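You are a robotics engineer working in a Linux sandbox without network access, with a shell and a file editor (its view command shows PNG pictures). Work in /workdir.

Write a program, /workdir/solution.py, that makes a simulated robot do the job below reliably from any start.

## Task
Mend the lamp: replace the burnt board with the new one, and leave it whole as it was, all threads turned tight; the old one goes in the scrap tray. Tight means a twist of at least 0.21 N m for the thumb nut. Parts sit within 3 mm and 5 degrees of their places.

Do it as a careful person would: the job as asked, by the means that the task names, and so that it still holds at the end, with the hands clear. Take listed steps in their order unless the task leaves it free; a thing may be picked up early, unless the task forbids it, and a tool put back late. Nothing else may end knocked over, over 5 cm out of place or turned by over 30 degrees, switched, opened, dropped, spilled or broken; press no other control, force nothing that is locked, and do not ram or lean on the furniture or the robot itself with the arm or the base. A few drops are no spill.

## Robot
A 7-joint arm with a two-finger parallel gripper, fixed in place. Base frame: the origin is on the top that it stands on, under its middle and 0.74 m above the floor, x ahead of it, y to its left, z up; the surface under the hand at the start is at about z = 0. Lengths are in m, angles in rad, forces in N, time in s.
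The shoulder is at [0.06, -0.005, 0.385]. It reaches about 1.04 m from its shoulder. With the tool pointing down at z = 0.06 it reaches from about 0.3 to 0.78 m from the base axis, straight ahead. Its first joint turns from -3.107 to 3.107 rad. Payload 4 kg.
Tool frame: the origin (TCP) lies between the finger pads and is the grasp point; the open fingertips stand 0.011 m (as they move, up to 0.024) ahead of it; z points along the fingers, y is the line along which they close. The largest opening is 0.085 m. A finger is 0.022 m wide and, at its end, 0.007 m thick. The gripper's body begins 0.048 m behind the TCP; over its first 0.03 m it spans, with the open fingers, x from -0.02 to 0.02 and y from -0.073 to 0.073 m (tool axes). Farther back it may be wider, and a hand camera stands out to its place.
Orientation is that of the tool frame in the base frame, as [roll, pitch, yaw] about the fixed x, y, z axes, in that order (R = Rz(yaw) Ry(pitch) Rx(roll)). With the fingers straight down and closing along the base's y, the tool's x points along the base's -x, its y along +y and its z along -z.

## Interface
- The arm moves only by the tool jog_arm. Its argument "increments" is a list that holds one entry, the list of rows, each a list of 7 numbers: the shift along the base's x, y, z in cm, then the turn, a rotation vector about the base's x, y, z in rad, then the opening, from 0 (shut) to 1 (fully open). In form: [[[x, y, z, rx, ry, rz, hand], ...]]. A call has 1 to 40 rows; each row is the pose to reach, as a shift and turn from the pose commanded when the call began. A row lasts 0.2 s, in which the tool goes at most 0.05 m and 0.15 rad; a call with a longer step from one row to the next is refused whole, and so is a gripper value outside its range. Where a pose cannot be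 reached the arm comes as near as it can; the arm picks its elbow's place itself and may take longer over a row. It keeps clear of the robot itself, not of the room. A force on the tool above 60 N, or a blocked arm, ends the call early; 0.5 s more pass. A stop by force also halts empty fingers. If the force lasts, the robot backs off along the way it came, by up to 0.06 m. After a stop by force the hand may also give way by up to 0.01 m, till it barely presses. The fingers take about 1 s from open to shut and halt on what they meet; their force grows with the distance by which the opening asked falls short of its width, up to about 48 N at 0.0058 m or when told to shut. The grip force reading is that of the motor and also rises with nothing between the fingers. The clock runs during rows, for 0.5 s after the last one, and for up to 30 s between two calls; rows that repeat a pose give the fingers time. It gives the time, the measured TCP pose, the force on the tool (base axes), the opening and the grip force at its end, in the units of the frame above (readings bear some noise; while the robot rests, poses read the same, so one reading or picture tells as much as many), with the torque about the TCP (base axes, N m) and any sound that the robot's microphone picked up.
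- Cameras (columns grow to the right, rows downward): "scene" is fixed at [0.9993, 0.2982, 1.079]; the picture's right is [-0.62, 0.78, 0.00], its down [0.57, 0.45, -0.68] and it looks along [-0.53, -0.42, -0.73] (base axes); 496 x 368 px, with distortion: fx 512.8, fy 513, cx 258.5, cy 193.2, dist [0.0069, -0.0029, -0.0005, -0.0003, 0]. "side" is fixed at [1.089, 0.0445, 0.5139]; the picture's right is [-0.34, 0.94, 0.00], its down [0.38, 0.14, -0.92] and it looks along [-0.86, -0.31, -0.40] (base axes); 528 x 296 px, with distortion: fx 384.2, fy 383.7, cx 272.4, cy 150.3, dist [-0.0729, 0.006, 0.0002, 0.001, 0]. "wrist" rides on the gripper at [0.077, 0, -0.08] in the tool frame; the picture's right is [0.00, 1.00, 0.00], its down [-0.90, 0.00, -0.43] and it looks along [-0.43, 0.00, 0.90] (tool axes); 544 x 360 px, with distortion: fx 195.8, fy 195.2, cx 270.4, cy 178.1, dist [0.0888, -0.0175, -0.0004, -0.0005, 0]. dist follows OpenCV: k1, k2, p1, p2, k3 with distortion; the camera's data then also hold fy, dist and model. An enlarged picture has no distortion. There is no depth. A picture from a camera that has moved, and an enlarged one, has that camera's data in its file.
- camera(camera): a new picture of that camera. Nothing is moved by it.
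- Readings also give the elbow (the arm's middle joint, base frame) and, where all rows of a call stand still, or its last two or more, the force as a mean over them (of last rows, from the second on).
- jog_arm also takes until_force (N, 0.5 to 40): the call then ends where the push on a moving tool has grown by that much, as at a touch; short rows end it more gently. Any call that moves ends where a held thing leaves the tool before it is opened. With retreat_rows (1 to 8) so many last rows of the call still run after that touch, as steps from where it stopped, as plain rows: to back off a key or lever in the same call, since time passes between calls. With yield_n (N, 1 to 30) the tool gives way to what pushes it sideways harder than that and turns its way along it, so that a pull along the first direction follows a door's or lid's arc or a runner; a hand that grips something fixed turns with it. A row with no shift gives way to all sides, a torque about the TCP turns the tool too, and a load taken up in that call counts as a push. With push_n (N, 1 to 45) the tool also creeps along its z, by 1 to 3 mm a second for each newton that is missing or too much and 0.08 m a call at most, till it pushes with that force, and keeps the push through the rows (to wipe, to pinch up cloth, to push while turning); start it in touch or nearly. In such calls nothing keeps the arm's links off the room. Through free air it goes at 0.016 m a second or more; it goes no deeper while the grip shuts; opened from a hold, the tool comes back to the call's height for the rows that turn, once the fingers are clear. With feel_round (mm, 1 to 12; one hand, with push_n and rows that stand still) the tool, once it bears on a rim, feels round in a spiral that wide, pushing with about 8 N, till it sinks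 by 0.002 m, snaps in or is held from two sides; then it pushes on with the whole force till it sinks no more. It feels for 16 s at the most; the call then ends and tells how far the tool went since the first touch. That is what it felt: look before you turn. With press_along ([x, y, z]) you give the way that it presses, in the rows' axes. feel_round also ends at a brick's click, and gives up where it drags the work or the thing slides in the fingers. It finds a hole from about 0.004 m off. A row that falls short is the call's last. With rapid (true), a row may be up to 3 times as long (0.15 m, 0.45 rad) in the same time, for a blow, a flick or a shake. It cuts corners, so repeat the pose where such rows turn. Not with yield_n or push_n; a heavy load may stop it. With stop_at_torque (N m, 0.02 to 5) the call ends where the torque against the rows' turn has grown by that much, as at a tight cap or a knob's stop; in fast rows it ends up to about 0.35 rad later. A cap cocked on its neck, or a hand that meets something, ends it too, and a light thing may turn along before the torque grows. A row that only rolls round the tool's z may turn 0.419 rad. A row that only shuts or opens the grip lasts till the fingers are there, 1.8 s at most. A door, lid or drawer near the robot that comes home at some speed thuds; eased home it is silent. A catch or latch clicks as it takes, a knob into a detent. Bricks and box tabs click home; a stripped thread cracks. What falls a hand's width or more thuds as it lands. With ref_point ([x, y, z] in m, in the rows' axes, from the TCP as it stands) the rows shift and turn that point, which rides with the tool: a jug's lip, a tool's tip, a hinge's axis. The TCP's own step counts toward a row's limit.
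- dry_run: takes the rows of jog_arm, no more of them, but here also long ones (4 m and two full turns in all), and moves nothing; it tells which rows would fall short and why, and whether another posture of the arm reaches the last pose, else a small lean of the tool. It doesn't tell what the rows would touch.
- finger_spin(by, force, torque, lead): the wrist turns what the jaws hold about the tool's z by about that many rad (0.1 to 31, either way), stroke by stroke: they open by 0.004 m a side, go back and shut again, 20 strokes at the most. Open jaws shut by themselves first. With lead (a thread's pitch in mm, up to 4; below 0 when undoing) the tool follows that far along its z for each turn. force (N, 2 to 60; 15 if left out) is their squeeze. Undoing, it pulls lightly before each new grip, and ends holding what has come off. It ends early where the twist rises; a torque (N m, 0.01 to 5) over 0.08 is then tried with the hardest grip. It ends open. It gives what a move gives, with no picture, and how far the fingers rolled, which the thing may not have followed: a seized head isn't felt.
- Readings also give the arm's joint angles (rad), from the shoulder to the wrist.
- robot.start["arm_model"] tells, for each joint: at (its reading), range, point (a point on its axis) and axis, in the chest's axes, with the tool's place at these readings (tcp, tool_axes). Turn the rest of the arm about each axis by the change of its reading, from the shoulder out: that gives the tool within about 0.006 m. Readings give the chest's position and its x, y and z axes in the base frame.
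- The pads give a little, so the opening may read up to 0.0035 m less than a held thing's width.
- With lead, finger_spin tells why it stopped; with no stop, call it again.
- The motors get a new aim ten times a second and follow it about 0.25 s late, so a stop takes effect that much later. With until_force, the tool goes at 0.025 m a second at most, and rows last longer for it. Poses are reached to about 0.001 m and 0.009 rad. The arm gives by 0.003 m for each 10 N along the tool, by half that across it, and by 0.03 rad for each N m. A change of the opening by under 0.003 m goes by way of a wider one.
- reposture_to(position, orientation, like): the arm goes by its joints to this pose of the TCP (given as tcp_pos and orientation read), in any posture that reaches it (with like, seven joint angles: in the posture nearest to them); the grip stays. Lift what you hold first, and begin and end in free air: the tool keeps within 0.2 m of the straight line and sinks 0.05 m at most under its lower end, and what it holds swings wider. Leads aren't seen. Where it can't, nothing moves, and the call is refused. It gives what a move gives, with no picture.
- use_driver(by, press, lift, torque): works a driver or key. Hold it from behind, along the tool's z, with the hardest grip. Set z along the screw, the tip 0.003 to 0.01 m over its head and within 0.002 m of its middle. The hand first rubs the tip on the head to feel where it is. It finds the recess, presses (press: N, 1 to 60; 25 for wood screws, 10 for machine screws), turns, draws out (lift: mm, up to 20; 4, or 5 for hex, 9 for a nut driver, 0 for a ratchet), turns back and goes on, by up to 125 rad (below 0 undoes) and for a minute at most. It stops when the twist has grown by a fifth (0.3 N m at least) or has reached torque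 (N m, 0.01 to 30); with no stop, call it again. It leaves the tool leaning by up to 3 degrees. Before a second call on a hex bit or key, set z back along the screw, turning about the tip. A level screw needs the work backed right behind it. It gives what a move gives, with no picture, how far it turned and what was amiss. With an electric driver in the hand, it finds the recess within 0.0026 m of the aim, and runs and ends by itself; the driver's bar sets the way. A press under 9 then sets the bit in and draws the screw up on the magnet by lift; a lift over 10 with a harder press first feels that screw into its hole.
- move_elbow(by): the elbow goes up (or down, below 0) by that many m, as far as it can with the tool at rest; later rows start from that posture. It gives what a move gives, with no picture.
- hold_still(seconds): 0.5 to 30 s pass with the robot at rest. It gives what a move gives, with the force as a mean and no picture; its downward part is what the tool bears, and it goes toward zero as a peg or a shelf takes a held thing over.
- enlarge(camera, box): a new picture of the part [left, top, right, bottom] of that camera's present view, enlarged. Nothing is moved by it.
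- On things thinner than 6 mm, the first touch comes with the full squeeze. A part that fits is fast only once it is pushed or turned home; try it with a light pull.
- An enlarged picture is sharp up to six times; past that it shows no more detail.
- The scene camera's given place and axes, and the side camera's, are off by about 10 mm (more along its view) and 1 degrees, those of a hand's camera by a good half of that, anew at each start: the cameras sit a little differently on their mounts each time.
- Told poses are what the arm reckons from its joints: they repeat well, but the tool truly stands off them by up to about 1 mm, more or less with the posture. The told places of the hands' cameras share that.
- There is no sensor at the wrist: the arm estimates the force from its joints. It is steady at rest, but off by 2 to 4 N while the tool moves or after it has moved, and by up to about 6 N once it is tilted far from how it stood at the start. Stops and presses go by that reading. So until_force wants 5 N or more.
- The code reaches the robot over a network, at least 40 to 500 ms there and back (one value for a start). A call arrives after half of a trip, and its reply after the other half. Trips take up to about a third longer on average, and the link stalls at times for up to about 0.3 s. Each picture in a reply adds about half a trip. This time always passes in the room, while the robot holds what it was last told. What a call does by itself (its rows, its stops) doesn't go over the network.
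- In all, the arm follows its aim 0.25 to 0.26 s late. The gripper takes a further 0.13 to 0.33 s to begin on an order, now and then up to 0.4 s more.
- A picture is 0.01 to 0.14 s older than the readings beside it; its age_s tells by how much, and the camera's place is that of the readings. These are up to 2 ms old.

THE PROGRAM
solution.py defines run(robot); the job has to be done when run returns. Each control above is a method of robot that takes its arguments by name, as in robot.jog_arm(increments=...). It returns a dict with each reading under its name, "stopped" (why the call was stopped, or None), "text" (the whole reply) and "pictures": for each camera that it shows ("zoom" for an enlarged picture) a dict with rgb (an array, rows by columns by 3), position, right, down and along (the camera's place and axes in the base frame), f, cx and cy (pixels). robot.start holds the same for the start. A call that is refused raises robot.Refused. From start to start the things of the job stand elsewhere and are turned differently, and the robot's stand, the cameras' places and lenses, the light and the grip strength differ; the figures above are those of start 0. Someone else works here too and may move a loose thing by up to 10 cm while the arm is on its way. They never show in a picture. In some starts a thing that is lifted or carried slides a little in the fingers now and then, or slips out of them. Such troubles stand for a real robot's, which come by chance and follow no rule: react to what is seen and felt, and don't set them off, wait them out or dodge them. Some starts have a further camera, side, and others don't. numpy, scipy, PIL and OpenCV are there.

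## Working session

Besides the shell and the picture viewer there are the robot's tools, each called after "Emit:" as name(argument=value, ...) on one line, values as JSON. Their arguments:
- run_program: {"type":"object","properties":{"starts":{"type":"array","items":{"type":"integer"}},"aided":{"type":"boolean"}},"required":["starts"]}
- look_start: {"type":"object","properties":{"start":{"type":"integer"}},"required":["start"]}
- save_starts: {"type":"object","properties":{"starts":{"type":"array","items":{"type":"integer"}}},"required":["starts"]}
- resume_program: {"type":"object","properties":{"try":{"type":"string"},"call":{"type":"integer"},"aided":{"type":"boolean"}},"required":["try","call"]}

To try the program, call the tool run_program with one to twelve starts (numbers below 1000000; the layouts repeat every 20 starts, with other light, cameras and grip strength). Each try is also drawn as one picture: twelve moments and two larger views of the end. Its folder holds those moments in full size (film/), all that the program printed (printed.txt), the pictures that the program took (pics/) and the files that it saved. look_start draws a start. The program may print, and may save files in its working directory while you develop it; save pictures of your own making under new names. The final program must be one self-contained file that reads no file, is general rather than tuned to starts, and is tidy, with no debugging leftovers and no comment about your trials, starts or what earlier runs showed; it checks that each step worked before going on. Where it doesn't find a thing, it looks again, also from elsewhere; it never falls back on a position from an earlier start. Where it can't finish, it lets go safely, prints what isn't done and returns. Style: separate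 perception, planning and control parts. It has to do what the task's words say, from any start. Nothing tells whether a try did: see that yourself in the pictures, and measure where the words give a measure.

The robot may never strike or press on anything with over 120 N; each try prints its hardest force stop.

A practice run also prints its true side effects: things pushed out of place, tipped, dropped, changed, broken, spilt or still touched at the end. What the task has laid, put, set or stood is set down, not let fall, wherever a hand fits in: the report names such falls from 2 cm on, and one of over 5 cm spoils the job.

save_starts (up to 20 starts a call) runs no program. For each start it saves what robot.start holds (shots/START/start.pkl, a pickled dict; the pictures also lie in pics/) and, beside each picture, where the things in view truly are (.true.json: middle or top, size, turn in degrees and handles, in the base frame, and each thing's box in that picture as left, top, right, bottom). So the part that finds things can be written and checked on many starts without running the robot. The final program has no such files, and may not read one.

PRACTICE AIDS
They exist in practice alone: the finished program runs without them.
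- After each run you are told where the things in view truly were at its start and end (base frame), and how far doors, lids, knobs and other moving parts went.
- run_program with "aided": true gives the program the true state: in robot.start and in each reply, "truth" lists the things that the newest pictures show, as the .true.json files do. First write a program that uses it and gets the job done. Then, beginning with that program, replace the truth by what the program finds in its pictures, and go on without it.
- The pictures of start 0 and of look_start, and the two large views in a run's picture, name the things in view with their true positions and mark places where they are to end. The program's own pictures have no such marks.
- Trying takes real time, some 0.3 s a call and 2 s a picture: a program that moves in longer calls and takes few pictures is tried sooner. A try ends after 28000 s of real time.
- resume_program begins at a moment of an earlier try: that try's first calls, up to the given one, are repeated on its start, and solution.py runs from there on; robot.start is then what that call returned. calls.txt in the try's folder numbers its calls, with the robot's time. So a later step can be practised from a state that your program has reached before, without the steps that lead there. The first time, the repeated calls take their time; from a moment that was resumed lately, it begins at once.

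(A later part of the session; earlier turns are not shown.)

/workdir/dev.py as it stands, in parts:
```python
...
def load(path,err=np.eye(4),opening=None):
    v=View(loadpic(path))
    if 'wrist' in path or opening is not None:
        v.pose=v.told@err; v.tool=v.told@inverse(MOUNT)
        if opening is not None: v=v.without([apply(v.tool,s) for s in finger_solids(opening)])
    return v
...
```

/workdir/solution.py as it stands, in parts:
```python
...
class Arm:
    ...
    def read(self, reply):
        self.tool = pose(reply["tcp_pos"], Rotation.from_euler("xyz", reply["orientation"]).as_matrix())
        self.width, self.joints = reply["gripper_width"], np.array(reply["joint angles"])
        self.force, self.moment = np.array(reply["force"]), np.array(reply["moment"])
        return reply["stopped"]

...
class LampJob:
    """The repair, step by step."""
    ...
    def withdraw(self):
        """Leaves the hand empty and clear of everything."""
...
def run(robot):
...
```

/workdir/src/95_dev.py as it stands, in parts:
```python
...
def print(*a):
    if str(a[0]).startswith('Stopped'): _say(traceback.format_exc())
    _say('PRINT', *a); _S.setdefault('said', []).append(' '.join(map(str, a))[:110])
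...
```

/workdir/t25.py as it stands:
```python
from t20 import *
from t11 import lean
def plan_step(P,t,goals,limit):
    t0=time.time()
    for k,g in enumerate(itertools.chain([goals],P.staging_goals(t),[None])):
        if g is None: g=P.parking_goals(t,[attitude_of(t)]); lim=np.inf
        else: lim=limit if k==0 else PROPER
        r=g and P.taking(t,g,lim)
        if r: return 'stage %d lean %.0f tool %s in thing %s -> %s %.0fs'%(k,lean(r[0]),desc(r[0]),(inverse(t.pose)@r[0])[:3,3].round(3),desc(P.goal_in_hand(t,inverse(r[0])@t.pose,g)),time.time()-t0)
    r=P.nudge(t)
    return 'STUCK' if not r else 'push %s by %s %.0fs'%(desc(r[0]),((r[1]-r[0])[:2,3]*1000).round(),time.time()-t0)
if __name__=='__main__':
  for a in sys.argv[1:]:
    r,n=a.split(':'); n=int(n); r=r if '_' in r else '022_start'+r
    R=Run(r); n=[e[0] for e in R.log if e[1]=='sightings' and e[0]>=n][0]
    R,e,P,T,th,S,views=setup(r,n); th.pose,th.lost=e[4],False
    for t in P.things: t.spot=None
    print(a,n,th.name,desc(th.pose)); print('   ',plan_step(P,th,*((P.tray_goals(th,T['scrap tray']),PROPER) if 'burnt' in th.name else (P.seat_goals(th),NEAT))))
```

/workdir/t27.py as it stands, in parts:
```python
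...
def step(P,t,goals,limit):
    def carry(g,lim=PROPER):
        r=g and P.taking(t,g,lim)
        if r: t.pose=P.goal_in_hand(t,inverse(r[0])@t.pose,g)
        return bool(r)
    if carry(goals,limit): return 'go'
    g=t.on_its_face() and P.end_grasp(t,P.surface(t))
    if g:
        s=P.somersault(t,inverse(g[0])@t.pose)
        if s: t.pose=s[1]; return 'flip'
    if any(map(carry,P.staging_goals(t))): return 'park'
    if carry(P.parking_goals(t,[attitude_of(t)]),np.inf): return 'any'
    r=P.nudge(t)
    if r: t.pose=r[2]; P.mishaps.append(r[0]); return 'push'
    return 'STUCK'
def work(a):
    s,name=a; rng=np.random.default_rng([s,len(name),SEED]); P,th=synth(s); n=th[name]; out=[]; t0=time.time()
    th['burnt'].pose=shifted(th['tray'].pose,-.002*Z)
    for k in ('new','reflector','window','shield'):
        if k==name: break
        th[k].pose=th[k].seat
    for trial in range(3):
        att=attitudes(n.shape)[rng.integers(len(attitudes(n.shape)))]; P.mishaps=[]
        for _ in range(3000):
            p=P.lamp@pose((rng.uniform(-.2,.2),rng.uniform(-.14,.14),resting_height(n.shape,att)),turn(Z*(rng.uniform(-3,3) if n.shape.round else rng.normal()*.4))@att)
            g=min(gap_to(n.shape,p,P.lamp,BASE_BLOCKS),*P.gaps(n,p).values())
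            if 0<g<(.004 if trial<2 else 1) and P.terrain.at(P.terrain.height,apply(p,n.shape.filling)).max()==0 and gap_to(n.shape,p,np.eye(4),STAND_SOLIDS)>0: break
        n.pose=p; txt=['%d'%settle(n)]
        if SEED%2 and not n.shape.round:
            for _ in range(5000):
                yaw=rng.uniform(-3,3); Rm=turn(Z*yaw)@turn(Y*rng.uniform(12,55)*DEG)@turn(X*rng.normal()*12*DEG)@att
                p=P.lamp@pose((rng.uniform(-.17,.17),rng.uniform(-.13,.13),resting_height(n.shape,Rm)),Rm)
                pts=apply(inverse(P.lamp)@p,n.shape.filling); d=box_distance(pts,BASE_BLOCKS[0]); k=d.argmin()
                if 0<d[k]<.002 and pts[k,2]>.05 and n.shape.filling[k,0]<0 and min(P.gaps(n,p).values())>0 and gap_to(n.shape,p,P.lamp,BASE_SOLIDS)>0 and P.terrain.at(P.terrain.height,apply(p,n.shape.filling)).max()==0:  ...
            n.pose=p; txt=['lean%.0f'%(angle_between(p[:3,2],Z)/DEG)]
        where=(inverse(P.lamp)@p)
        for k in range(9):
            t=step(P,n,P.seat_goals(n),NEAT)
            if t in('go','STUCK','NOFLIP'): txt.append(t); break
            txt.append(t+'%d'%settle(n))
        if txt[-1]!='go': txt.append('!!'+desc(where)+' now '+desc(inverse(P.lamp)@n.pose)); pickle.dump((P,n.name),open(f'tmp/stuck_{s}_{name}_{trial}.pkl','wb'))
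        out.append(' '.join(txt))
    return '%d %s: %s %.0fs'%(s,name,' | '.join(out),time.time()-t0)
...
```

```bash
cd /workdir && sed -i 's/if r: t.pose=r\[2\]; P.mishaps.append(r\[0\]); return/if r: t.pose=r[3]; P.mishaps.append(r[1]); P.pushed.append(r[0]); return/; s/P.mishaps=\[\]$/P.mishaps=[]; P.pushed=[]/' t27.py && sed -i "s/(desc(r\[0\]),((r\[1\]-r\[0\])\[:2,3\]\*1000).round(),time.time()-t0)/(desc(r[1]),((r[2]-r[1])[:2,3]*1000).round(),time.time()-t0)/" t25.py && cat src/96_dev_scen.py && cat src/95_dev.py && cat src/70_job.py
```

```text
def _begin(robot):
    job=LampJob(robot); job.find_lamp(); job.find_the_rest(); job.make_room(); return job,job.man,job.plan
def _nuts(robot):
    job,man,plan=_begin(robot); a,b=job.nuts
    job.take_off(a); job.screw_on(a); job.fasten(b); job.fasten(a); job.fasten(b); job.inspect(); job.withdraw()
def _put(job,thing,atts):
    man,plan=job.man,job.plan
    man.locate(thing); goals=plan.parking_goals(thing,atts,True); man.take(thing,*plan.taking(thing,goals)); man.lay(goals); thing.lost=True
def _upright(job,thing):
    job.man.bring(thing,lambda:job.plan.parking_goals(thing),lambda:thing.pose[2,2]>.99 and thing.pose[2,3]<.02)
def _nutflip(robot):
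    job,man,plan=_begin(robot); a,b=job.nuts
    job.take_off(a); side=[ON_SIDE @ turn(Z * spin) for spin in np.arange(4) * np.pi / 2]
    _put(job,a,side); _put(job,a,[turn(X*135*DEG)@turn(Z*k*np.pi/2) for k in range(4)]); job.fit(a); job.withdraw()
def _barflip(robot):
    job,man,plan=_begin(robot); b=job.new
    for t in plan.things: t.spot=None
    for k in range(2):
        man.locate(b); b.pose=b.pose@pose(rotation=UPSIDE_DOWN) if b.pose[2,2]>0 else b.pose
        if k==0:
            real=man.confirm; fake=pose(rotation=UPSIDE_DOWN)
            def conf(thing,view):
                thing.pose=thing.pose@fake; r=real(thing,view); thing.pose=thing.pose@fake; return Sighting(r.pose@fake,r.quality)
            man.confirm=conf; man.check_grip=lambda:True
            g=plan.end_grasp(b,plan.surface(b))
            if not g: man.advance(b,[],0.4); man.locate(b); g=plan.end_grasp(b,plan.surface(b))
            man.turn_over(b,*g); del man.confirm, man.check_grip
        else: _upright(job,b)
    job.withdraw()
def _far(robot):
    job,man,plan=_begin(robot); b=job.new
    man.bring(b,lambda:plan.parking_goals(b),lambda:b.handled and .33<radius(b.pose[:3,3])<.68); job.withdraw()
def _zoomtop(job,thing,tag):
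    man=job.man; man.locate(thing)
    for k,x in enumerate((-0.6,0,0.6)):
        pts=apply(thing.pose,thing.shape.corners*(0.42,1,1)+x*thing.shape.half[0]*X)
        px=man.cameras.latest.project(pts); lo=np.maximum(px.min(0)-6,0); hi=np.minimum(px.max(0)+6,(543,359))
        r=man.cameras.robot.enlarge(camera='wrist',box=[int(v) for v in np.r_[lo,hi]])
        cv2.imwrite('top_%s_%d.png'%(tag,k),r['pictures']['zoom']['rgb'][:,:,::-1])
def _under(job,thing,tag):
    man,plan=job.man,job.plan; arm=man.arm; rob=man.cameras.robot
    man.locate(thing); goals=plan.parking_goals(thing); man.take(thing,*plan.taking(thing,goals))
    back=overhead(arm.tool); man.go(back)
    cam=View(rob.camera(camera='side')['pictures']['side']); eye=cam.pose[:3,3]
    at=np.array([0.66,-0.1,0.36]); show=hand_pose(at,bearing(eye-at),75*DEG)
    arm.follow([hand_pose(at,bearing(eye-at)),show],0.1)
    cam=View(rob.camera(camera='side')['pictures']['side']); px=cam.project(apply(man.held_pose(),thing.shape.corners))
    lo=np.maximum(px.min(0)-15,0); hi=np.minimum(px.max(0)+15,(527,295))
    r=rob.enlarge(camera='side',box=[int(v) for v in np.r_[lo,hi]]); cv2.imwrite('under_%s.png'%tag,r['pictures']['zoom']['rgb'][:,:,::-1])
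    arm.follow([hand_pose(at,bearing(eye-at)),back],0.1); man.lay(goals)
def _faces(robot):
    job,man,plan=_begin(robot)
    _zoomtop(job,job.new,'new'); job.persist(lambda:_under(job,job.new,'new'))
    for t in job.nuts+job.covers: job.take_off(t)
    for t in job.covers[1:]: _zoomtop(job,t,t.name); job.persist(lambda:_under(job,t,t.name))
    _zoomtop(job,job.burnt,'burnt')
    job.withdraw()


import pickle, time, traceback, os
np.set_printoptions(precision=4, suppress=True, linewidth=200)
_CFG = dict(drop=0.0, scenario=None)
#CFG
_S = dict(n=0, t=0.0, truth=None, log=[], job=None, seen={}, armed=None)
def _d(p):
    return 'None' if p is None else '(%.1f %.1f %.1f y%.1f t%.1f)' % (*(p[:3, 3] * 1000), bearing(p[:3, 0]) / DEG, angle_between(p[:3, 2], Z) / DEG)
_print = print
_LOG = []
def _say(*a):
    _LOG.append('[%d %.0fs] ' % (_S['n'], _S['t']) + ' '.join(map(str, a)))
def print(*a):
    if str(a[0]).startswith('Stopped'): _say(traceback.format_exc())
    _say('PRINT', *a); _S.setdefault('said', []).append(' '.join(map(str, a))[:110])
class _Cap(BaseException): pass
class _Proxy:
    def __init__(s, r):
        s._r = r; s.start = r.start; s.Refused = r.Refused
        s.rng = np.random.default_rng(int(r.start['pictures']['wrist']['rgb'].sum()) % 100000 + _CFG.get('seed', 0))
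        _S['rng'] = s.rng
    def __getattr__(s, name):
        f = getattr(s._r, name)
        def call(**k):
            man = _S['job'].man
            if _S['t'] > _CFG.get('cap', 3600): raise _Cap('dev time cap')
            if name == 'jog_arm' and man.held and _S['armed'] is not None and not ({'push_n'} & set(k)):
                rows = k['increments'][0]
                if _S['armed'] < len(rows):
                    i = _S['armed']; _S['armed'] = None
                    rows = [list(r) for r in (rows + rows[-1:] * 5)[:min(i + 5, 40)]]
                    for r in rows[i:]: r[6] = min((man.arm.width + 0.02) / FULL_OPENING, 1.0)
                    _S['n'] += 2; f(increments=[rows]); r = f(increments=[[[0] * 6 + [rows[-1][6]]] * 3]); man.arm.opening = rows[-1][6] * FULL_OPENING
                    r = dict(r, stopped='the held thing left the tool (injected)'); _say('INJECTED DROP', man.held.name, r['tcp_pos'])
                    return r
                _S['armed'] -= len(rows)
            _S['n'] += 1
            r = f(**k); _S['t'] = r.get('t', _S['t'])
            if r.get('truth'): _S['truth'] = r['truth']
            extra = [l[:160] for l in r['text'].split('\n') if any(w in l for w in ('sound', 'heard', 'out of reach', 'fell short', 'microphone'))]
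            if r.get('stopped') or extra: _say('   ', name, {a: b for a, b in k.items() if a != 'increments'}, (r.get('stopped') or '')[:60], extra, 'z%.1f' % (r['tcp_pos'][2] * 1000), 'F', r['force'], 'Mz', r['moment'][2], 'w', r['gripper_width'])
            return r
        return call
def _true(shape, p):
    names = {NEW_BOARD: 'board', BURNT_BOARD: 'burnt board', REFLECTOR: 'reflector', WINDOW: 'lamp window', SHIELD: 'amber shield', NUT: 'thumb nut', TRAY: '-'}
    c = [t for t in _S['truth'] or [] if t['name'] == names[shape]]
    if not c or p is None: return ''
    t = min(c, key=lambda t: np.linalg.norm(t['centre'] - p[:3, 3]))
    return 'err %s yaw %.1f true tilt %s' % (np.round((p[:3, 3] - t['centre']) * 1000, 1), (bearing(p[:3, 0]) / DEG - t['yaw'] + 90) % 180 - 90, t.get('tilt'))
def _name(shape): return [k for k, v in globals().items() if v is shape][0]
def _wrapf(name):
    f = globals()[name]
    def g(shape, *a, **k):
        r = f(shape, *a, **k)
        _say('  ', name, _name(shape), _d(r.pose), 'q%.2f' % r.quality, _true(shape, r.pose), 'from ' + _d(a[0]))
        _S['log'].append((_S['n'], name, _name(shape), a[0], r.pose, r.quality, _S['job'].man.arm.width, _S['truth']))
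        return r
    globals()[name] = g
_wrapf('find_in_hand')
_cf = Scout.confirm
def _confirm(self, thing, view):
    g = thing.pose; r = _cf(self, thing, view)
    _say('   confirm', _name(thing.shape), _d(r.pose), 'q%.2f' % r.quality, len(view), _true(thing.shape, r.pose), 'from ' + _d(g) if distance(g, r.pose) > 0.004 else '')
    _S['log'].append((_S['n'], 'confirm', _name(thing.shape), g, r.pose, r.quality, self.arm.width, _S['truth']))
    return r
Scout.confirm = _confirm
def _wrapm(cls, name, after=None, quiet=False):
    f = getattr(cls, name)
    def g(self, *a, **k):
        if not quiet: _say(name, *[x.name if isinstance(x, Thing) else _d(x) if isinstance(x, np.ndarray) and x.shape == (4, 4) else x.round(3) if isinstance(x, np.ndarray) else round(x, 3) if isinstance(x, float) else '' for x in a], k or '', 'q', _S['job'].man.arm.joints.round(1))
        r = f(self, *a, **k)
        if after: _say('   ->', after(self, r, *a))
        return r
    setattr(cls, name, g)
def _sight(s, r, thing, views, allowed):
    _S['log'].append((_S['n'], 'sightings', _name(thing.shape), dict(views=len(views), found=[tuple(x) for x in r], things=[(x.name, x.pose, x.lost) for x in s.plan.things], name=thing.name), r[0].pose if r else None, r[0].quality if r else 0, 0.085, _S['truth']))
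    return ['%s q%.2f' % (_d(x.pose), x.quality) for x in r[:3]], _true(thing.shape, r[0].pose if r else np.eye(4))
def _arm_drop(s, r, *a):
    if _S['rng'].random() < _CFG['drop']: _S['armed'] = int(_S['rng'].integers(0, 22))
    return 'armed %s' % _S['armed']
for _n in ('hunt', 'study'): _wrapm(Scout, _n)
_wrapm(Scout, 'sightings', _sight, True)
for _n in ('insert', 'recover', 'nudge', 'unscrew', 'tighten', 'run_down', 'turn_over'): _wrapm(Workman, _n)
_wrapm(Workman, 'take', _arm_drop)
_wrapm(Workman, 'let_go', lambda s, r, p: (_S.update(armed=None), 'let go at ' + _d(p), 'tool ' + _d(s.arm.tool))[1:], True)
_wrapm(Workman, 'strain', lambda s, r, n, w: 'strain %.2f of %.2f' % (r, w), True)
_wrapm(Arm, 'reposture')
_wrapm(Workman, 'check_grip', lambda s, r: 'grip x%.1f y%.1f z%.1f pitch %.1f w%.4f' % (*(s.grip[:3, 3] * 1000), np.degrees(np.arctan2(s.grip[0, 2], -s.grip[2, 2])), s.arm.width), True)
_wrapm(LampJob, 'survey_lamp', lambda s, r, h: r and (_d(r[0]), round(r[2], 2)), True)
_wrapm(LampJob, 'find_lamp', lambda s, r: (_d(s.plan.lamp), _true(SHIELD, s.covers[0].pose), (s.man.cameras.mount_error[:3, 3] * 1000).round(1), (Rotation.from_matrix(s.man.cameras.mount_error[:3, :3]).as_rotvec() / DEG).round(2), s.man.cameras.tone))
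_wrapm(LampJob, 'make_room', lambda s, r: [(t.name[:8], _d(inverse(s.plan.lamp) @ (t.pose if t.spot is None else t.spot))) for t in s.plan.things if t is not s.burnt])
_init = LampJob.__init__
def _init2(self, robot): _init(self, robot); _S['job'] = self
LampJob.__init__ = _init2
def _dump():
    j = _S['job']; t = j.plan.terrain
    pickle.dump(dict(log=_S['log'], err=j.man.cameras.mount_error, tone=j.man.cameras.tone, lamp=j.plan.lamp, height=t.height.astype(np.float16), bench=t.bench, things=[(x.name, x.pose, x.seat, x.spot) for x in j.plan.things]), open('state.pkl', 'wb'))
_run = run
def run(robot):
    t0 = time.time()
    try: (globals()[_CFG['scenario']] if _CFG['scenario'] else _run)(_Proxy(robot))
    except BaseException: _say(traceback.format_exc()); _print(traceback.format_exc()[-250:])
    _dump(); _say('end; real %.0f s' % (time.time() - t0)); open('log.txt', 'w').write('\n'.join(_LOG) + '\n'); _print(len(_S.get('said', [])), 'lines; last:', ' | '.join(_S.get('said', [])[-1:]))
# ======================================================================================
# The job
# ======================================================================================

class LampJob:
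    """The repair, step by step."""

    def __init__(self, robot):
        self.start, self.man = robot.start, Workman(robot)
        self.plan, self.survey = self.man.plan, []
        self.nuts = [Thing(name, NUT) for name in ("first thumb nut", "second thumb nut")]
        self.covers = [Thing("shield", SHIELD), Thing("window", WINDOW), Thing("reflector", REFLECTOR)]
        self.burnt, self.new = Thing("burnt board", BURNT_BOARD), Thing("new board", NEW_BOARD)
        self.tray = Thing("scrap tray", TRAY)
        self.plan.things = [*self.covers, *self.nuts, self.burnt, self.new, self.tray]

    def steps(self):
        """The steps as (what is to be done, action). The nuts are tightened in turn, so that the parts stay level."""
        first, second = self.nuts
        yield "find the lamp", self.find_lamp
        yield "find the new board and the scrap tray", self.find_the_rest
        yield "find room for the parts", self.make_room
        for thing in self.nuts + self.covers:
            yield f"take off the {thing.name}", functools.partial(self.take_off, thing)
        yield "put the burnt board in the scrap tray", self.scrap
        for thing in [self.new] + self.covers[::-1]:
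            yield f"fit the {thing.name}", functools.partial(self.fit, thing)
        yield f"screw on the {first.name}", functools.partial(self.screw_on, first)
        yield f"screw the {second.name} tight", functools.partial(self.fasten, second)
        yield f"screw the {first.name} tight", functools.partial(self.fasten, first)
        yield f"check that the {second.name} is still tight", functools.partial(self.fasten, second)
        yield "check that the lamp is whole", self.inspect

    def lamp_hints(self):
        """Where the lamp may be: by the pictures at the start, by new ones, and lastly all round the front."""
        cameras = self.man.cameras
        views = [cameras.wrist_view(picture, self.man.arm.width) if name == "wrist" else View(picture)
                 for name, picture in self.start["pictures"].items()]
        for _ in range(2):
            hints = [hint for view in views for hint in search(SHIELD, [view], SEAT_HEIGHT[SHIELD], count=1)]
            yield from (place[:3, 3] for place, score in sorted(hints, key=lambda hint: -hint[1]) if score > 0.45)
            views = cameras.room()
        yield from (SHOULDER + 0.42 * heading(angle) for angle in (0, 0.6, -0.6))

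    def survey_lamp(self, hint):
        """Looks for the lamp from above a hint and then from all round it. Returns what calibrate does, or None."""
        man, arm = self.man, self.man.arm
        arm.reposture(from_polar([azimuth(hint), np.clip(radius(hint), 0.3, 0.6), SAFE_HEIGHT, 0, 0, 0, 0]))
        self.survey = [man.look()]
        for place, score in search(SHIELD, self.survey, SEAT_HEIGHT[SHIELD], count=1):
            if score > 0.5 and examine(SHIELD, place, self.survey, LEVEL).quality > 0.3:
                centre = place[:3, 3]
                along, out = outward(bearing(place[:3, 0]), centre), azimuth(centre)
                left, right = out + 1.5, out - 1.5
                for z, yaw in (SAFE_HEIGHT, left), (0.18, left), (0.16, along), (0.18, right), (SAFE_HEIGHT, right):
                    arm.follow([hand_pose((*centre[:2], z), yaw)], 0.2)
                    self.survey.append(man.look())
                return calibrate(self.survey, flat_pose(*centre[:2], 0, along))
        return None

    def find_lamp(self):
        """Finds the lamp, and calibrates the wrist camera and maps the bench from views round it."""
        man, arm = self.man, self.man.arm
        arm.shift(Z * max(SAFE_HEIGHT + 0.02 - arm.tool[2, 3], 0), 0.15)
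        result = next((found for found in map(self.survey_lamp, self.lamp_hints()) if found and found[2] > SURE), None)
        if result is None:
            raise GiveUp("the lamp is nowhere to be seen")
        self.plan.lamp, man.cameras.mount_error, _ = result
        man.cameras.tone = np.median([view.tone for view in self.survey], axis=0)
        for view in self.survey:
            view.pose = view.told @ man.cameras.mount_error
            self.plan.terrain.carve(view)
        self.plan.terrain.explain(apply(self.plan.lamp, np.concatenate(BASE_SOLIDS)))
        for thing, x in zip([*self.covers, self.burnt, self.new, *self.nuts], (0, 0, 0, 0, 0, STUD_X, -STUD_X)):
            thing.seat = self.plan.lamp @ pose((x, 0, SEAT_HEIGHT[thing.shape]))
            if thing is not self.new:
                thing.pose, thing.lost = thing.seat, False

    def find_the_rest(self):
        """Finds the tray and the new board before anything is taken apart."""
        for thing in (self.tray, self.new):
            allowed = self.plan.elsewhere(thing, self.plan.lamp[:3, 3], 0.8)
            for sighting in self.man.sightings(thing, self.survey, allowed)[:1]:
                if sighting.quality > 0.3:
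                    thing.pose, thing.lost = sighting.pose, False
            self.persist(functools.partial(self.man.locate, thing))

    def make_room(self):
        """Sets a parking spot aside for each part, mapping more of the bench till there is one for all."""
        for station in apply(self.plan.lamp, [(x, y, 0) for x in (-0.25, 0.25) for y in (-0.15, 0.15)]):
            if self.plan.reserve_spots(self.covers + self.nuts):
                return
            for swing in (-1.2, 1.2):
                with contextlib.suppress(Trouble):
                    self.man.look_at(station, azimuth(station) + swing, 0.25)
        if not self.plan.reserve_spots(self.covers + self.nuts):
            raise GiveUp("there is no room to lay the parts down")

    def persist(self, action):
        """Runs an action, and again after a trouble."""
        for _ in range(3):
            try:
                return action()
            except Trouble as trouble:
                print(f"Trying again: {trouble}.")
                self.man.recover()
        return action()

    def take_off(self, thing):
        self.man.bring(thing, lambda: self.plan.parking_goals(thing), lambda: rests_on_bench(thing.shape, thing.pose))
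        thing.spot = None

    def scrap(self):
        def in_tray():
            corners = apply(inverse(self.tray.pose), self.burnt.solids()[0])
            return np.all(np.abs(corners[:, :2]) < TRAY.half[:2]) and corners[:, 2].mean() < TRAY.half[2]

        for _ in range(3):
            self.persist(functools.partial(self.man.locate, self.tray))
            if in_tray():
                return
            self.man.bring(self.burnt, lambda: self.plan.tray_goals(self.burnt, self.tray), in_tray)
        raise GiveUp("the burnt board does not stay in the tray")

    def fit(self, thing):
        self.man.bring(thing, lambda: self.plan.seat_goals(thing), thing.seated, limit=NEAT)

    def screw_on(self, nut):
        def action():
            self.fit(nut)
            self.man.run_down(nut, THREAD_TURNS - 1.2)

        self.persist(action)

    def fasten(self, nut):
        def home():
            return nut.seated() and nut.pose[2, 3] < nut.seat[2, 3] + 2.5 * MM

        def action():
            self.fit(nut)
            twist = self.man.tighten(nut, home())
            self.man.locate(nut)
            if not home():
                raise Trouble(f"the {nut.name} stands proud")
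            print(f"The {nut.name} stands a twist of {twist:.2f} N m.")

        self.persist(action)

    def inspect(self):
        shield = self.covers[0]
        self.persist(functools.partial(self.man.locate, shield))
        if not shield.seated():
            raise GiveUp("the shield does not sit right")

    def withdraw(self):
        """Leaves the hand empty and clear of everything."""
        arm = self.man.arm
        if self.man.held or arm.clamped():
            self.man.recover()
        with contextlib.suppress(Trouble):
            arm.shift(Z * max(0.28 - arm.tool[2, 3], 0), 0.1)


def run(robot):
    job = LampJob(robot)
    steps = list(job.steps())
    for number, (_, action) in enumerate(steps):
        try:
            action()
        except Exception as reason:  # Whatever ends the job, the hand must be left empty and clear.
            print(f"Stopped: {reason}. Not done: {'; '.join(name for name, _ in steps[number:])}.")
            job.withdraw()
            return
    job.withdraw()
    print("The lamp is mended and the burnt board is in the scrap tray.")
```

```bash
cd /workdir && cat build.py && sed -n '/^class Terrain/,/^def \|^class [A-SU-Z]/p' src/25_colour.py | head -80; sed -n 1,157p src/60_scout.py
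```

```text
import glob,sys
dev='--dev' in sys.argv
src=''.join(open(f).read() for f in sorted(glob.glob('/workdir/src/*.py')) if dev or 'dev' not in f)
cfg=[a[2:] for a in sys.argv[1:] if a.startswith('--') and '=' in a]
src=src.replace('#CFG','_CFG.update(%s)'%', '.join(cfg))
out=[a for a in sys.argv[1:] if not a.startswith('--')]
open(out[0] if out else '/workdir/solution.py','w').write(src.rstrip()+'\n')
class Terrain:
    """Heights over the bench. Whatever a ray crosses on its way to the bench or the floor is free."""

    CELL, CORNER, CELLS, TALL = 5 * MM, np.array([-0.5, -1.0]), 400, 0.29

    def __init__(self):
        steps = np.arange(self.CELLS) * self.CELL
        x, y = np.meshgrid(steps + self.CORNER[0], steps + self.CORNER[1], indexing="ij")
        self.points = np.stack([x, y, np.zeros_like(x)], -1)
        self.height = np.full((self.CELLS,) * 2, self.TALL, np.float32)
        self.bench = np.zeros(self.height.shape, bool)

    def at(self, grid, points):
        """A grid's values under these points."""
        cells = np.clip(np.rint((points[..., :2] - self.CORNER) / self.CELL).astype(int), 0, self.CELLS - 1)
        return grid[cells[..., 0], cells[..., 1]]

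    def footprint(self, corners, margin=0.0):
        """The mask of the cells under a convex solid."""
        mask = np.zeros(self.height.shape, np.uint8)
        outline = cv2.convexHull(np.rint((corners[:, 1::-1] - self.CORNER[::-1]) / self.CELL * 8).astype(np.int32))
        cv2.fillConvexPoly(mask, outline, 1, shift=3)
        if margin:
            cv2.polylines(mask, [outline], True, 1, int(round(2 * margin / self.CELL)), shift=3)
        return mask > 0

    def carve(self, view):
        """Lowers the heights to what a view shows to be free, and marks the bench that it sees."""
        def solid_area(name):
            mask = (cv2.GaussianBlur(view.classes[name], (0, 0), 1.5) > 0.5).astype(np.uint8)
            mask = cv2.morphologyEx(mask, cv2.MORPH_CLOSE, np.ones((5, 5), np.uint8))
            return cv2.morphologyEx(mask, cv2.MORPH_OPEN, np.ones((7, 7), np.uint8))

        bench, floor = solid_area("bench"), solid_area("floor")
        ground = cv2.morphologyEx(bench | floor, cv2.MORPH_CLOSE, np.ones((5, 5), np.uint8))
        ground, bench = (cv2.erode(mask * view.open, np.ones((3, 3), np.uint8)) for mask in (ground, bench))
        eye = view.pose[:3, 3]
        sideways = np.linalg.norm(self.points[..., :2] - eye[:2], axis=2)
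        for level in np.arange(0, min(self.TALL, eye[2] - 0.05), 0.01):
            cells = np.nonzero((self.height > level) & (sideways < 1.3 * (eye[2] - level)))
            free = sample(ground, view.project(self.points[cells] + level * Z)) > 0.99
            self.height[cells[0][free], cells[1][free]] = level
        cells = np.nonzero(sideways < 1.3 * eye[2])
        self.bench[cells] |= sample(bench, view.project(self.points[cells])) > 0.99

    def explain(self, corners):
        """Takes a known thing out of the heights: its model stands in for it."""
        under = self.footprint(corners)
        beside = self.footprint(corners, 0.02) & (self.height < corners[:, 2].max() + 0.03)
        self.height[under | beside] = 0
        self.bench |= under | beside

    def block(self, corners, height):
        """Enters something that was felt but not seen."""
        under = self.footprint(corners)
        self.height[under] = np.maximum(self.height[under], height)

    def surface(self, solids):
        """The heights, widened by a cell, with these known solids on them."""
        grid = ndimage.maximum_filter(self.height, 3)
        for corners in solids:
            under = self.footprint(corners)
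            grid[under] = np.maximum(grid[under], corners[:, 2].max())
        return grid


# ======================================================================================
# Skills: getting about and finding things
# ======================================================================================

class Scout:
    """Moves the hand over the bench and finds things on it."""

    def __init__(self, robot):
        self.arm, self.cameras, self.plan = Arm(robot), Cameras(robot), Planner()
        self.held, self.grip = None, None

    def travel(self, goal):
        """Goes to a tool pose: up as far as needed, round, and down."""
        arm, body = self.arm, hand_points(round(self.arm.width, 3))
        if self.held:
            body = np.concatenate([body, apply(self.grip, self.held.shape.body)])
            clear = self.plan.from_under_stand(arm.tool, body, self.held)
            if distance(clear, arm.tool) > 0 and arm.follow([clear], 0.025, until_force=16):
                raise Trouble(f"the {self.held.name} is caught under the stand")
        if separation(arm.tool, goal) > 0.01:
            route = self.plan.route(arm.tool, goal, body, self.held)
            arm.follow(route[:1] + route + route[-1:], 0.14 if self.held else 0.2)
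        arm.follow([goal], 0.1)

    def go(self, goal):
        """Travels to a tool pose; with an empty hand, a posture that has strayed is first set right."""
        if not self.held and self.arm.askew():
            above = overhead(self.arm.tool)
            with contextlib.suppress(Trouble):
                self.travel(above)
            with contextlib.suppress(Trouble):
                if self.arm.tool[2, 3] > SAFE_HEIGHT - 0.03:
                    self.arm.reposture(above)
        self.travel(goal)

    def look(self):
        """A wrist picture; with an empty hand it also adds to the map."""
        view = self.cameras.wrist(self.arm.width)
        if not self.held and self.plan.lamp is not None:
            self.plan.terrain.carve(view)
        return view

    def look_at(self, target, yaw, away):
        """Goes to look at a point, coming nearer as the map shows room for it."""
        self.arm.set_opening(FULL_OPENING)
        view = None
        for _ in range(4):
            goal = self.plan.viewpoint(target, yaw, away)
            if view is not None and distance(goal, pose(target)) > distance(self.arm.tool, pose(target)) - 0.02:
                break
            self.go(goal)
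            view = self.look()
        return view

    def detail(self, shape, centre, view):
        """The view itself, or a close-up round a point for a small thing."""
        return self.cameras.close_up(shape.corners + centre, self.arm.width) if shape.round else view

    def confirm(self, thing, views):
        """Looks for a thing just where it should be."""
        if not thing.handled:
            return examine(thing.shape, thing.pose, views, LEVEL)
        level = thing.pose[2, 2] > np.cos(0.2 * DEG) or rests_on_bench(thing.shape, thing.pose)
        return confirm(thing.shape, thing.pose, views, level and not (thing.shape.round and thing.seated()))

    def accept(self, thing, sighting):
        """Takes a sighting as the thing's pose, keeping its ends as they were."""
        place = sighting.pose
        if thing.shape.reversible and place[2, 2] < 0:
            place = place @ pose(rotation=UPSIDE_DOWN)
        if thing.pose is not None and place[:3, 0] @ thing.pose[:3, 0] < 0:
            place = place @ pose(rotation=turn(Z * np.pi))
        thing.pose, thing.lost = place, False
        for other in self.plan.displaced(thing, place):
            other.lost = True
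        if rests_on_bench(thing.shape, place):
            self.plan.terrain.explain(apply(place, thing.shape.corners))

    def sightings(self, thing, views, allowed):
        """Where the views suggest that a thing lies, the likeliest first."""
        def possible(found):
            return [Sighting(place, quality * (0.9 if self.plan.displaced(thing, place) else 1))
                    for place, quality in found
                    if allowed(place[None, :3, 3])[0] and self.plan.could_rest(thing, place)]

        twins = [other for other in self.plan.others(thing) if other.shape.tint == thing.shape.tint]
        views = [view.without([solid for twin in twins for solid in twin.solids()]) for view in views]
        lamp = self.plan.lamp_solids(thing)
        found = possible(find_flat(thing.shape, [view.without(lamp) for view in views], allowed))
        if thing.handled and not any(sighting.quality > 0.85 for sighting in found):
            found += possible(find_propped(thing.shape, views, allowed))
        if thing.seat is not None:
            found.append(examine(thing.shape, thing.seat, views, FREE))
        overturned = 1.0 if thing.handled else 0.65
        return sorted(found, key=lambda sighting: -sighting.quality * (1 if sighting.pose[2, 2] > 0.7 else overturned))

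    def study(self, thing, target, close):
        """Looks at a place from three sides, widely or from close by, and returns the sightings of a thing."""
        views, away = [], 0.11 if close and thing.shape is not TRAY else 0.22
        for swing in np.array([1.2, 0, -1.2]) * (1 if polar(self.arm.tool)[3] > 0 else -1):
            with contextlib.suppress(Trouble):
                view = self.look_at(target, azimuth(target) + swing, away)
                views.append(self.detail(thing.shape, target, view) if close else view)
        return self.sightings(thing, views, self.plan.elsewhere(thing, target, 0.1 if close else 0.6)) if views else []

    def stations(self, thing):
        """Places to search round: where the thing was, all along the bench, and where the fixed cameras point."""
        if thing.pose is not None:
            yield thing.pose[:3, 3] * (1, 1, 0)
        yield from apply(self.plan.lamp, [(x, 0, 0) for x in (0, -0.3, 0.3)])
        allowed = self.plan.elsewhere(thing, self.plan.lamp[:3, 3], 0.8, mapped=False)
        hints = [hint for view in self.cameras.room() for hint in search(thing.shape, [view], allowed=allowed, count=1)]
        for place, score in sorted(hints, key=lambda hint: -hint[1]):
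            if score > 0.45 and not self.plan.walled_off(thing, place[:3, 3]):
                yield place[:3, 3]

    def leads(self, thing, station, visited):
        """Up to three places worth a closer look, as seen from a station, leaving out those already visited."""
        found = []
        for place, quality in self.study(thing, station, close=False):
            fresh = (all(distance(place, other) > 0.04 for other in found)
                     and all(distance(place, other) > 0.015 for other in visited))
            if quality > 0.2 and fresh and not self.plan.walled_off(thing, place[:3, 3]):
                found.append(place)
        return found[:3]

    def hunt(self, thing):
        """Searches for a thing, and follows up the best leads from close by."""
        runner_up, visited = Sighting(None, 0.0), []
        for station in self.stations(thing):
            for lead in self.leads(thing, station, visited):
                visited.append(lead)
                for sighting in self.study(thing, lead[:3, 3], close=True)[:1]:
                    if sighting.quality > SURE:
                        return self.accept(thing, sighting)
                    runner_up = max(runner_up, sighting, key=lambda s: s.quality)
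        if runner_up.quality < LIKELY:
            raise GiveUp(f"the {thing.name} is nowhere to be seen")
        self.accept(thing, runner_up)

    def locate(self, thing):
        """Measures a thing from close by, searching for it if it is not where it should be.

        A second view is added unless the first one clearly shows it at the height expected.
        """
        if not thing.lost:
            centre, views = thing.pose[:3, 3], []
            yaw = outward(bearing(self.plan.lamp[:3, 0] if thing.shape.round else thing.pose[:3, 0]), centre)
            for swing in (0, -0.9 if wrap(yaw - azimuth(centre)) > 0 else 0.9):
                view = self.look_at(centre, yaw + swing, 0.16 if thing.shape is TRAY else 0.1)
                views.append(self.detail(thing.shape, centre, view))
                sighting = self.confirm(thing, views)
                if sighting.quality > SURE and (swing or abs(sighting.pose[2, 3] - centre[2]) < 1.5 * MM):
                    return self.accept(thing, sighting)
        self.hunt(thing)
```

```bash
cd /workdir && cat src/50_control.py; sed -n 574,578p runs/027_start86/calls.txt | cut -c1-150; python3 t25.py 027_start86:576 027_start84:839
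```

```text
# ======================================================================================
# Control
# ======================================================================================

class Arm:
    """Moves the arm through poses and keeps its latest readings."""

    ROW_TIME, MOST_ROWS = 0.2, 38

    def __init__(self, robot):
        self.robot = robot
        self.read(robot.start)
        self.opening = min(self.width, FULL_OPENING)

    def read(self, reply):
        self.tool = pose(reply["tcp_pos"], Rotation.from_euler("xyz", reply["orientation"]).as_matrix())
        self.width, self.joints = reply["gripper_width"], np.array(reply["joint angles"])
        self.moment = np.array(reply["moment"])
        return reply["stopped"]

    def jog(self, twists, **options):
        """Runs rows of (shift, turn) from the commanded pose. Returns whether a stop asked for came."""
        rows = [np.r_[100 * twist[:3], twist[3:], self.opening / FULL_OPENING].tolist() for twist in twists]
        try:
            stopped = self.read(self.robot.jog_arm(increments=[rows], **options))
        except self.robot.Refused as refusal:
            raise Trouble(f"a move was refused: {refusal}")
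        if stopped and "left the tool" in stopped:
            raise Trouble("the thing slipped out of the fingers")
        if stopped and not options:
            raise Trouble(f"the arm was stopped: {stopped}")
        return bool(stopped)

    def follow(self, poses, speed=0.15, **options):
        """Goes through the poses in straight steps; the last row is repeated so that the arm is at rest."""
        steps, previous = [], self.tool
        for goal in poses:
            twist = twist_between(previous, goal)
            count = int(max(np.linalg.norm(twist[:3]) / (speed * self.ROW_TIME), np.linalg.norm(twist[3:]) / 0.125)) + 1
            steps += [moved(previous, twist * (k + 1) / count, np.eye(3)) for k in range(count)]
            previous = goal
        while steps:
            twists = [twist_between(self.tool, step) for step in steps[:self.MOST_ROWS]]
            count = next((k for k, twist in enumerate(twists) if k and np.linalg.norm(twist[3:]) > 2.8), len(twists))
            if np.linalg.norm(twists[0][:3]) > 0.048 or np.linalg.norm(twists[0][3:]) > 0.148:
                raise Trouble("the arm fell short of its path")
            if self.jog(twists[:count] + [twists[count - 1]], **options):
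                return True
            steps = steps[count:]
        return False

    def settle(self, goal, tolerance=0.4 * MM):
        """Corrects the pose till it is within the tolerance of a goal nearby."""
        for _ in range(3):
            if separation(self.tool, goal) > tolerance:
                self.follow([goal], 0.08)
        if separation(self.tool, goal) > 5 * MM:
            raise Trouble("the arm does not reach its aim")

    def shift(self, vector, speed=0.08, **options):
        return self.follow([shifted(self.tool, vector)], speed, **options)

    def feel(self, vector, force=6.0):
        """Moves slowly till the tool meets something. Returns whether it did."""
        return self.shift(vector, 0.02, until_force=force)

    def set_opening(self, opening):
        if abs(opening - self.opening) > 1e-4:
            self.opening = opening
            self.jog([np.zeros(6)] * 2)

    def clamped(self):
        """Whether the fingers have shut on something."""
        return self.opening == 0 and self.width > 0.008

    def roll(self, angle, rise=0.0, step=0.3, **options):
        """Turns about the upright through the TCP, anticlockwise from above."""
        count = int(abs(angle) / step) + 1
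        return self.jog([np.r_[0, 0, rise, 0, 0, angle] * (k + 1) / count for k in range(count)], **options)

    def wrench(self, angle):
        """Turns a little about the upright and stays there. Returns the moment about it."""
        self.jog([np.r_[0, 0, 0, 0, 0, angle]] * 3)
        return self.moment[2]

    def feel_round(self, width):
        """Spirals the held part on what it bears on till it sinks."""
        self.jog([np.zeros(6)] * 3, push_n=10, feel_round=width / MM, press_along=[0, 0, -1])

    def reposture(self, goal):
        angles = Rotation.from_matrix(goal[:3, :3]).as_euler("xyz")
        try:
            self.read(self.robot.reposture_to(position=goal[:3, 3].tolist(), orientation=angles.tolist(),
                                              like=[float(q) for q in posture(goal)]))
        except self.robot.Refused as refusal:
            raise Trouble(f"the arm cannot change its posture: {refusal}")

    def askew(self):
        """Turning the hand swings the elbow aside; this tells whether it has strayed by more than that."""
        return abs(self.joints[2] + 0.45 * polar(self.tool)[3]) > 0.8 or abs(self.joints[4]) > 1.7


574 1102.0 s jog_arm
575 1103.0 s jog_arm
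576 1103.2 s camera
577 1114.6 s jog_arm
578 1120.0 s jog_arm
027_start86:576 576 shield p=[432.98  41.83   6.98] yaw=-173.61 tilt=179.98
    push p=[311.03  49.12  30.54] yaw=-55.97 tilt=165.00 by [76.  8.] 4s
027_start84:839 839 shield p=[559.48 -94.57   6.96] yaw=172.92 tilt=179.99
    push p=[690.83 -83.66  27.96] yaw=-7.57 tilt=180.00 by [-83.  10.] 4s
```

```bash
cd /workdir && cat > mkresume.py <<'EOF'
# mkresume.py STEP run1:t1 run2:t2 ... -> solution.py = dev build that restores the end state of the run whose t is nearest and goes on from STEP
import sys,pickle,zlib,base64,subprocess,numpy as np
step=sys.argv[1]; st={}
for a in sys.argv[2:]:
    r,t=a.split(':'); s=pickle.load(open(f'runs/{r}/state.pkl','rb')); s.pop('log')
    s={k:(v.tolist() if isinstance(v,np.ndarray) else v) for k,v in s.items()}
    s['things']=[[x if not isinstance(x,np.ndarray) else x.tolist() for x in th] for th in s['things']]
    st[float(t)]=s
blob=base64.b64encode(zlib.compress(pickle.dumps(st))).decode()
subprocess.run(['python3','build.py','--dev','--scenario="_resume"','--cap=9000'])
open('solution.py','a').write(f'''
import zlib,base64
def _resume(robot):
    st=pickle.loads(zlib.decompress(base64.b64decode("{blob}"))); s=st[min(st,key=lambda t:abs(t-robot.start['t']))]
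    job=LampJob(robot); man,plan=job.man,job.plan
    man.cameras.mount_error,man.cameras.tone,plan.lamp=(np.array(s[k]) for k in ('err','tone','lamp'))
    plan.terrain.height,plan.terrain.bench=np.array(s['height'],np.float32),np.array(s['bench'])
    for t,(n,p,seat,spot) in zip(plan.things,s['things']):
        t.pose,t.seat,t.lost,t.handled=np.array(p),None if seat is None else np.array(seat),False,t is not job.tray
    steps=list(job.steps()); k=[n for n,_ in steps].index({step!r})
    for n,a in steps[k:k+1]: a()
    job.withdraw(); print('done')
''')
EOF
python3 mkresume.py "fit the shield" 027_start86:1103 027_start84:2119 && python3 -c "import ast;ast.parse(open('solution.py').read())" && ls -la solution.py
```

```text
-rw-r--r-- 1 agent agent 155097 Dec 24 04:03 solution.py
```

Emit:
resume_program(try="027_start86", call=576, aided=true)

```text
start 86: the program ran to its end; ended at 1522 s after 198 calls; force stops 0; side effects: none; picture: runs/028_start86/film.png
truly, at the start (base frame, m): board middle [0.303, 0.328, 0.009], turned -166.0 degrees; reflector middle [0.4, 0.137, 0.08], turned 0.0 degrees; lamp window middle [0.4, 0.137, 0.093], turned 0.0 degrees; amber shield middle [0.4, 0.137, 0.096], turned 0.0 degrees; thumb nut middle [0.315, 0.137, 0.113], turned 0.0 degrees; thumb nut middle [0.485, 0.137, 0.113], turned 0.0 degrees; burnt board middle [0.4, 0.137, 0.064], turned 0.0 degrees; scrap top [0.78, 0.19, 0.004], turned 0.0 degrees; leaflet middle [0.435, 0.506, 0.133], turned -1.0 degrees
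truly, at the end (base frame, m): board middle [0.4, 0.137, 0.064], turned 180.0 degrees; reflector middle [0.401, 0.137, 0.08], turned 0.0 degrees; lamp window middle [0.399, 0.137, 0.093], turned 0.0 degrees; amber shield middle [0.399, 0.137, 0.096], turned 180.0 degrees; thumb nut middle [0.337, 0.26, 0.012], turned 74.0 degrees; thumb nut middle [0.595, 0.092, 0.01], turned 39.0 degrees; burnt board middle [0.78, 0.189, 0.013], turned 0.0 degrees; scrap top [0.78, 0.19, 0.004], turned 0.0 degrees; lid middle [0.68, 0.0, 0.164], turned -7.0 degrees; full ink bottle middle [0.68, 0.0, 0.084], turned -7.0 degrees; leaflet middle [0.435, 0.506, 0.133], turned -1.0 degrees
2 lines; last: done
```

```bash
cd /workdir && grep -v "^\[[0-9]* [0-9]*s\]     " runs/028_start86/log.txt | cut -c1-170 | grep -v "study" | head -50
```

```text
[3 1109s]    confirm SHIELD (518.7 51.9 7.0 y6.5 t180.0) q0.16 1 err [86.7  9.9 -0. ] yaw -0.5 true tilt 180 
[6 1114s]    confirm SHIELD (518.8 51.9 7.0 y6.5 t180.0) q0.13 2 err [86.8  9.9 -0. ] yaw -0.5 true tilt 180 
[6 1114s] hunt shield  q [ 0.1  0.9  0.   1.6 -0.   0.9  0.9]
[15 1130s]    -> (['(432.3 42.2 7.0 y-173.6 t180.0) q0.85', '(432.9 42.3 7.0 y-173.6 t0.0) q0.55', '(300.4 27.2 7.0 y6.5 t180.0) q0.07'], 'err [ 0.3  0.2 -0. ] yaw -0.6 t
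[24 1151s]    -> (['(432.9 41.8 7.0 y-173.6 t180.0) q0.92', '(441.6 42.8 6.8 y6.4 t0.1) q0.54', '(427.9 63.2 29.0 y9.2 t90.0) q0.17'], 'err [ 0.9 -0.2 -0. ] yaw -0.6 true
[24 1151s] nudge shield  q [-0.   0.8 -0.2  1.9  0.2  0.7  1.1]
[31 1177s] hunt shield  q [-0.1  0.8 -0.1  2.2 -0.8  0.3 -0.1]
[41 1195s]    -> (['(453.4 51.4 7.0 y-3.4 t180.0) q0.79', '(452.9 51.8 7.0 y176.4 t0.0) q0.57', '(558.2 71.8 29.0 y-151.0 t90.0) q0.10'], 'err [21.4  9.4 -0. ] yaw -10.4 
[50 1239s]    -> (['(453.6 49.1 7.0 y178.0 t180.0) q0.94', '(462.8 48.7 6.8 y178.0 t0.2) q0.58', '(453.9 81.1 29.0 y-2.2 t90.0) q0.12'], 'err [21.6  7.1 -0. ] yaw -9.0 tr
[50 1239s] take shield (528.6 46.5 21.8 y-2.0 t180.0) 0.08  q [ 0.5  0.8  0.6  1.8 -0.5  0.9 -0.7]
[54 1250s]    confirm SHIELD (452.7 49.3 7.0 y-2.0 t180.0) q0.91 1 err [20.7  7.3 -0. ] yaw -9.0 true tilt 180 
[62 1261s]    find_in_hand SHIELD (452.7 49.2 20.7 y-2.0 t179.7) q0.96 err [-0.3  0.2 -0.3] yaw -0.0 true tilt 180 from (452.9 49.2 20.6 y-2.0 t180.0)
[62 1261s]    -> grip x-75.4 y-0.0 z14.1 pitch -179.6 w0.0580
[62 1261s]    -> armed None
[65 1267s]    find_in_hand SHIELD (521.6 270.9 21.0 y-0.1 t179.5) q0.91 err [-0.4 -0.1 -0. ] yaw -0.1 true tilt 179 from (521.8 270.7 20.7 y-0.0 t179.5)
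[65 1267s]    -> grip x-75.5 y-0.2 z13.8 pitch -179.6 w0.0580
[69 1273s]    -> ('let go at (521.1 271.2 7.0 y-0.2 t180.0)', 'tool (596.0 270.6 56.2 y0.0 t179.7)')
[69 1273s] hunt shield  q [ 0.6  1.1  0.2  1.3 -0.3  0.8 -0.3]
[79 1290s]    -> (['(521.9 270.5 7.0 y-0.1 t180.0) q0.86', '(520.2 270.5 7.0 y-0.1 t0.0) q0.51', '(479.2 292.1 29.1 y6.0 t90.0) q0.23'], 'err [ 0.9 -0.5 -0. ] yaw -0.1 tr
[88 1310s]    -> (['(521.8 270.5 7.0 y179.8 t180.0) q0.90', '(530.3 270.4 6.8 y-0.2 t0.1) q0.49', '(497.0 271.4 29.2 y176.4 t90.0) q0.19'], 'err [ 0.8 -0.5 -0. ] yaw -0.2
[88 1310s] turn_over shield (435.3 270.7 21.6 y-0.2 t120.0) 0.08  q [ 0.8  0.9  0.5  1.5 -0.5  0.8 -0.8]
[88 1310s] take shield (435.3 270.7 21.6 y-0.2 t120.0) 0.08  q [ 0.8  0.9  0.5  1.5 -0.5  0.8 -0.8]
[92 1320s]    confirm SHIELD (520.5 271.1 6.6 y0.1 t179.8) q0.96 1 err [-0.5  0.1 -0.4] yaw 0.1 true tilt 180 
[101 1332s] PRINT Trying again: the shield is caught.
[101 1332s] recover  q [ 1.6  1.4  0.5  2.2 -0.9 -0.7 -0.7]
[104 1335s]    find_in_hand SHIELD (524.0 271.9 27.8 y-0.5 t176.9) q0.97 err [-1.  -0.1 -1.2] yaw -0.5 true tilt 177 from (521.1 271.7 21.5 y-0.1 t179.8)
[104 1335s]    -> grip x31.2 y-0.3 z82.3 pitch -122.6 w0.0580
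[108 1342s]    -> ('let go at (521.1 271.2 7.0 y-0.2 t180.0)', 'tool (434.7 271.2 58.0 y-1.2 t122.7)')
[109 1344s] hunt shield  q [ 1.6  1.2  0.5  2.3 -0.8 -0.7 -0.7]
[119 1361s]    -> (['(522.7 270.1 7.0 y-0.4 t180.0) q0.86', '(521.1 270.1 7.0 y-0.3 t0.0) q0.51', '(473.0 291.9 28.9 y4.9 t90.0) q0.24'], 'err [ 0.7  0.1 -0. ] yaw -0.4 t
[128 1381s]    -> (['(522.9 270.1 7.0 y179.6 t180.0) q0.86', '(531.5 270.1 7.0 y179.6 t0.1) q0.47', '(521.9 296.3 29.0 y2.9 t90.0) q0.18'], 'err [ 0.9  0.1 -0. ] yaw -0.4
[128 1381s] turn_over shield (436.4 270.7 21.6 y-0.4 t120.0) 0.08  q [ 1.   1.   0.8  1.5 -0.8  1.  -0.6]
[128 1381s] take shield (436.4 270.7 21.6 y-0.4 t120.0) 0.08  q [ 1.   1.   0.8  1.5 -0.8  1.  -0.6]
[132 1391s]    confirm SHIELD (521.5 270.7 6.9 y-0.2 t180.0) q0.95 1 err [-0.5  0.7 -0.1] yaw -0.2 true tilt 180 
[142 1404s]    find_in_hand SHIELD (523.6 270.9 18.1 y-0.2 t176.5) q0.94 err [-0.4 -0.1 -1.9] yaw -0.2 true tilt 177 from (524.6 270.9 18.7 y0.2 t177.4)
[142 1404s]    -> grip x30.7 y-0.0 z83.6 pitch -122.2 w0.0580
[142 1404s]    -> armed None
[149 1432s]    -> ('let go at (414.9 -13.3 7.0 y179.8 t0.0)', 'tool (515.9 -13.8 60.0 y-0.2 t161.9)')
[149 1432s] hunt shield  q [ 0.5  1.2  0.9  1.5 -0.9  1.2  0.7]
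[152 1439s] reposture (515.8 -13.9 380.0 y-1.7 t180.0)  q [ 0.7  0.6  1.3  1.5 -0.6  1.5  0.6]
[162 1459s]    -> (['(421.4 -14.3 6.9 y-0.9 t0.0) q0.88', '(417.6 -14.2 7.1 y-1.0 t179.9) q0.60', '(420.2 6.1 29.0 y-0.9 t90.0) q0.28'], 'err [ 0.4 -0.3 -0.1] yaw 0.1 tru
[171 1478s]    -> (['(421.7 -14.3 6.9 y-0.9 t0.0) q0.95', '(413.0 -14.2 7.1 y-0.9 t179.8) q0.58', '(422.1 -11.4 29.1 y179.0 t90.0) q0.20'], 'err [ 0.7 -0.3 -0.1] yaw 0.1 
[171 1478s] take shield (421.7 -14.3 21.7 y-0.9 t180.0) 0.08  q [-0.3  0.8 -0.4  1.9  0.4  0.7  0.9]
[175 1489s]    confirm SHIELD (421.4 -14.3 7.0 y179.1 t0.0) q0.98 1 err [ 0.4 -0.3 -0. ] yaw 0.1 true tilt 0 
[184 1501s]    find_in_hand SHIELD (421.6 -14.5 20.8 y179.2 t0.1) q0.95 err [ 0.6  0.5 -0.2] yaw 0.2 true tilt 0 from (421.4 -14.4 20.9 y179.1 t0.1)
[184 1501s]    -> grip x0.6 y0.1 z15.7 pitch -0.0 w0.0580
[184 1501s]    -> armed None
[184 1501s] insert (400.7 136.9 96.0 y179.8 t0.0)  q [-0.   0.9 -0.   2.1  0.   0.1  0. ]
[187 1506s]    find_in_hand SHIELD (400.5 137.5 128.3 y-179.9 t0.2) q0.91 err [ 0.5 -0.5  0.3] yaw 0.1 true tilt 0 from (400.4 137.5 127.9 y180.0 t0.2)
[187 1506s]    -> grip x0.7 y0.2 z15.3 pitch 0.1 w0.0580
```

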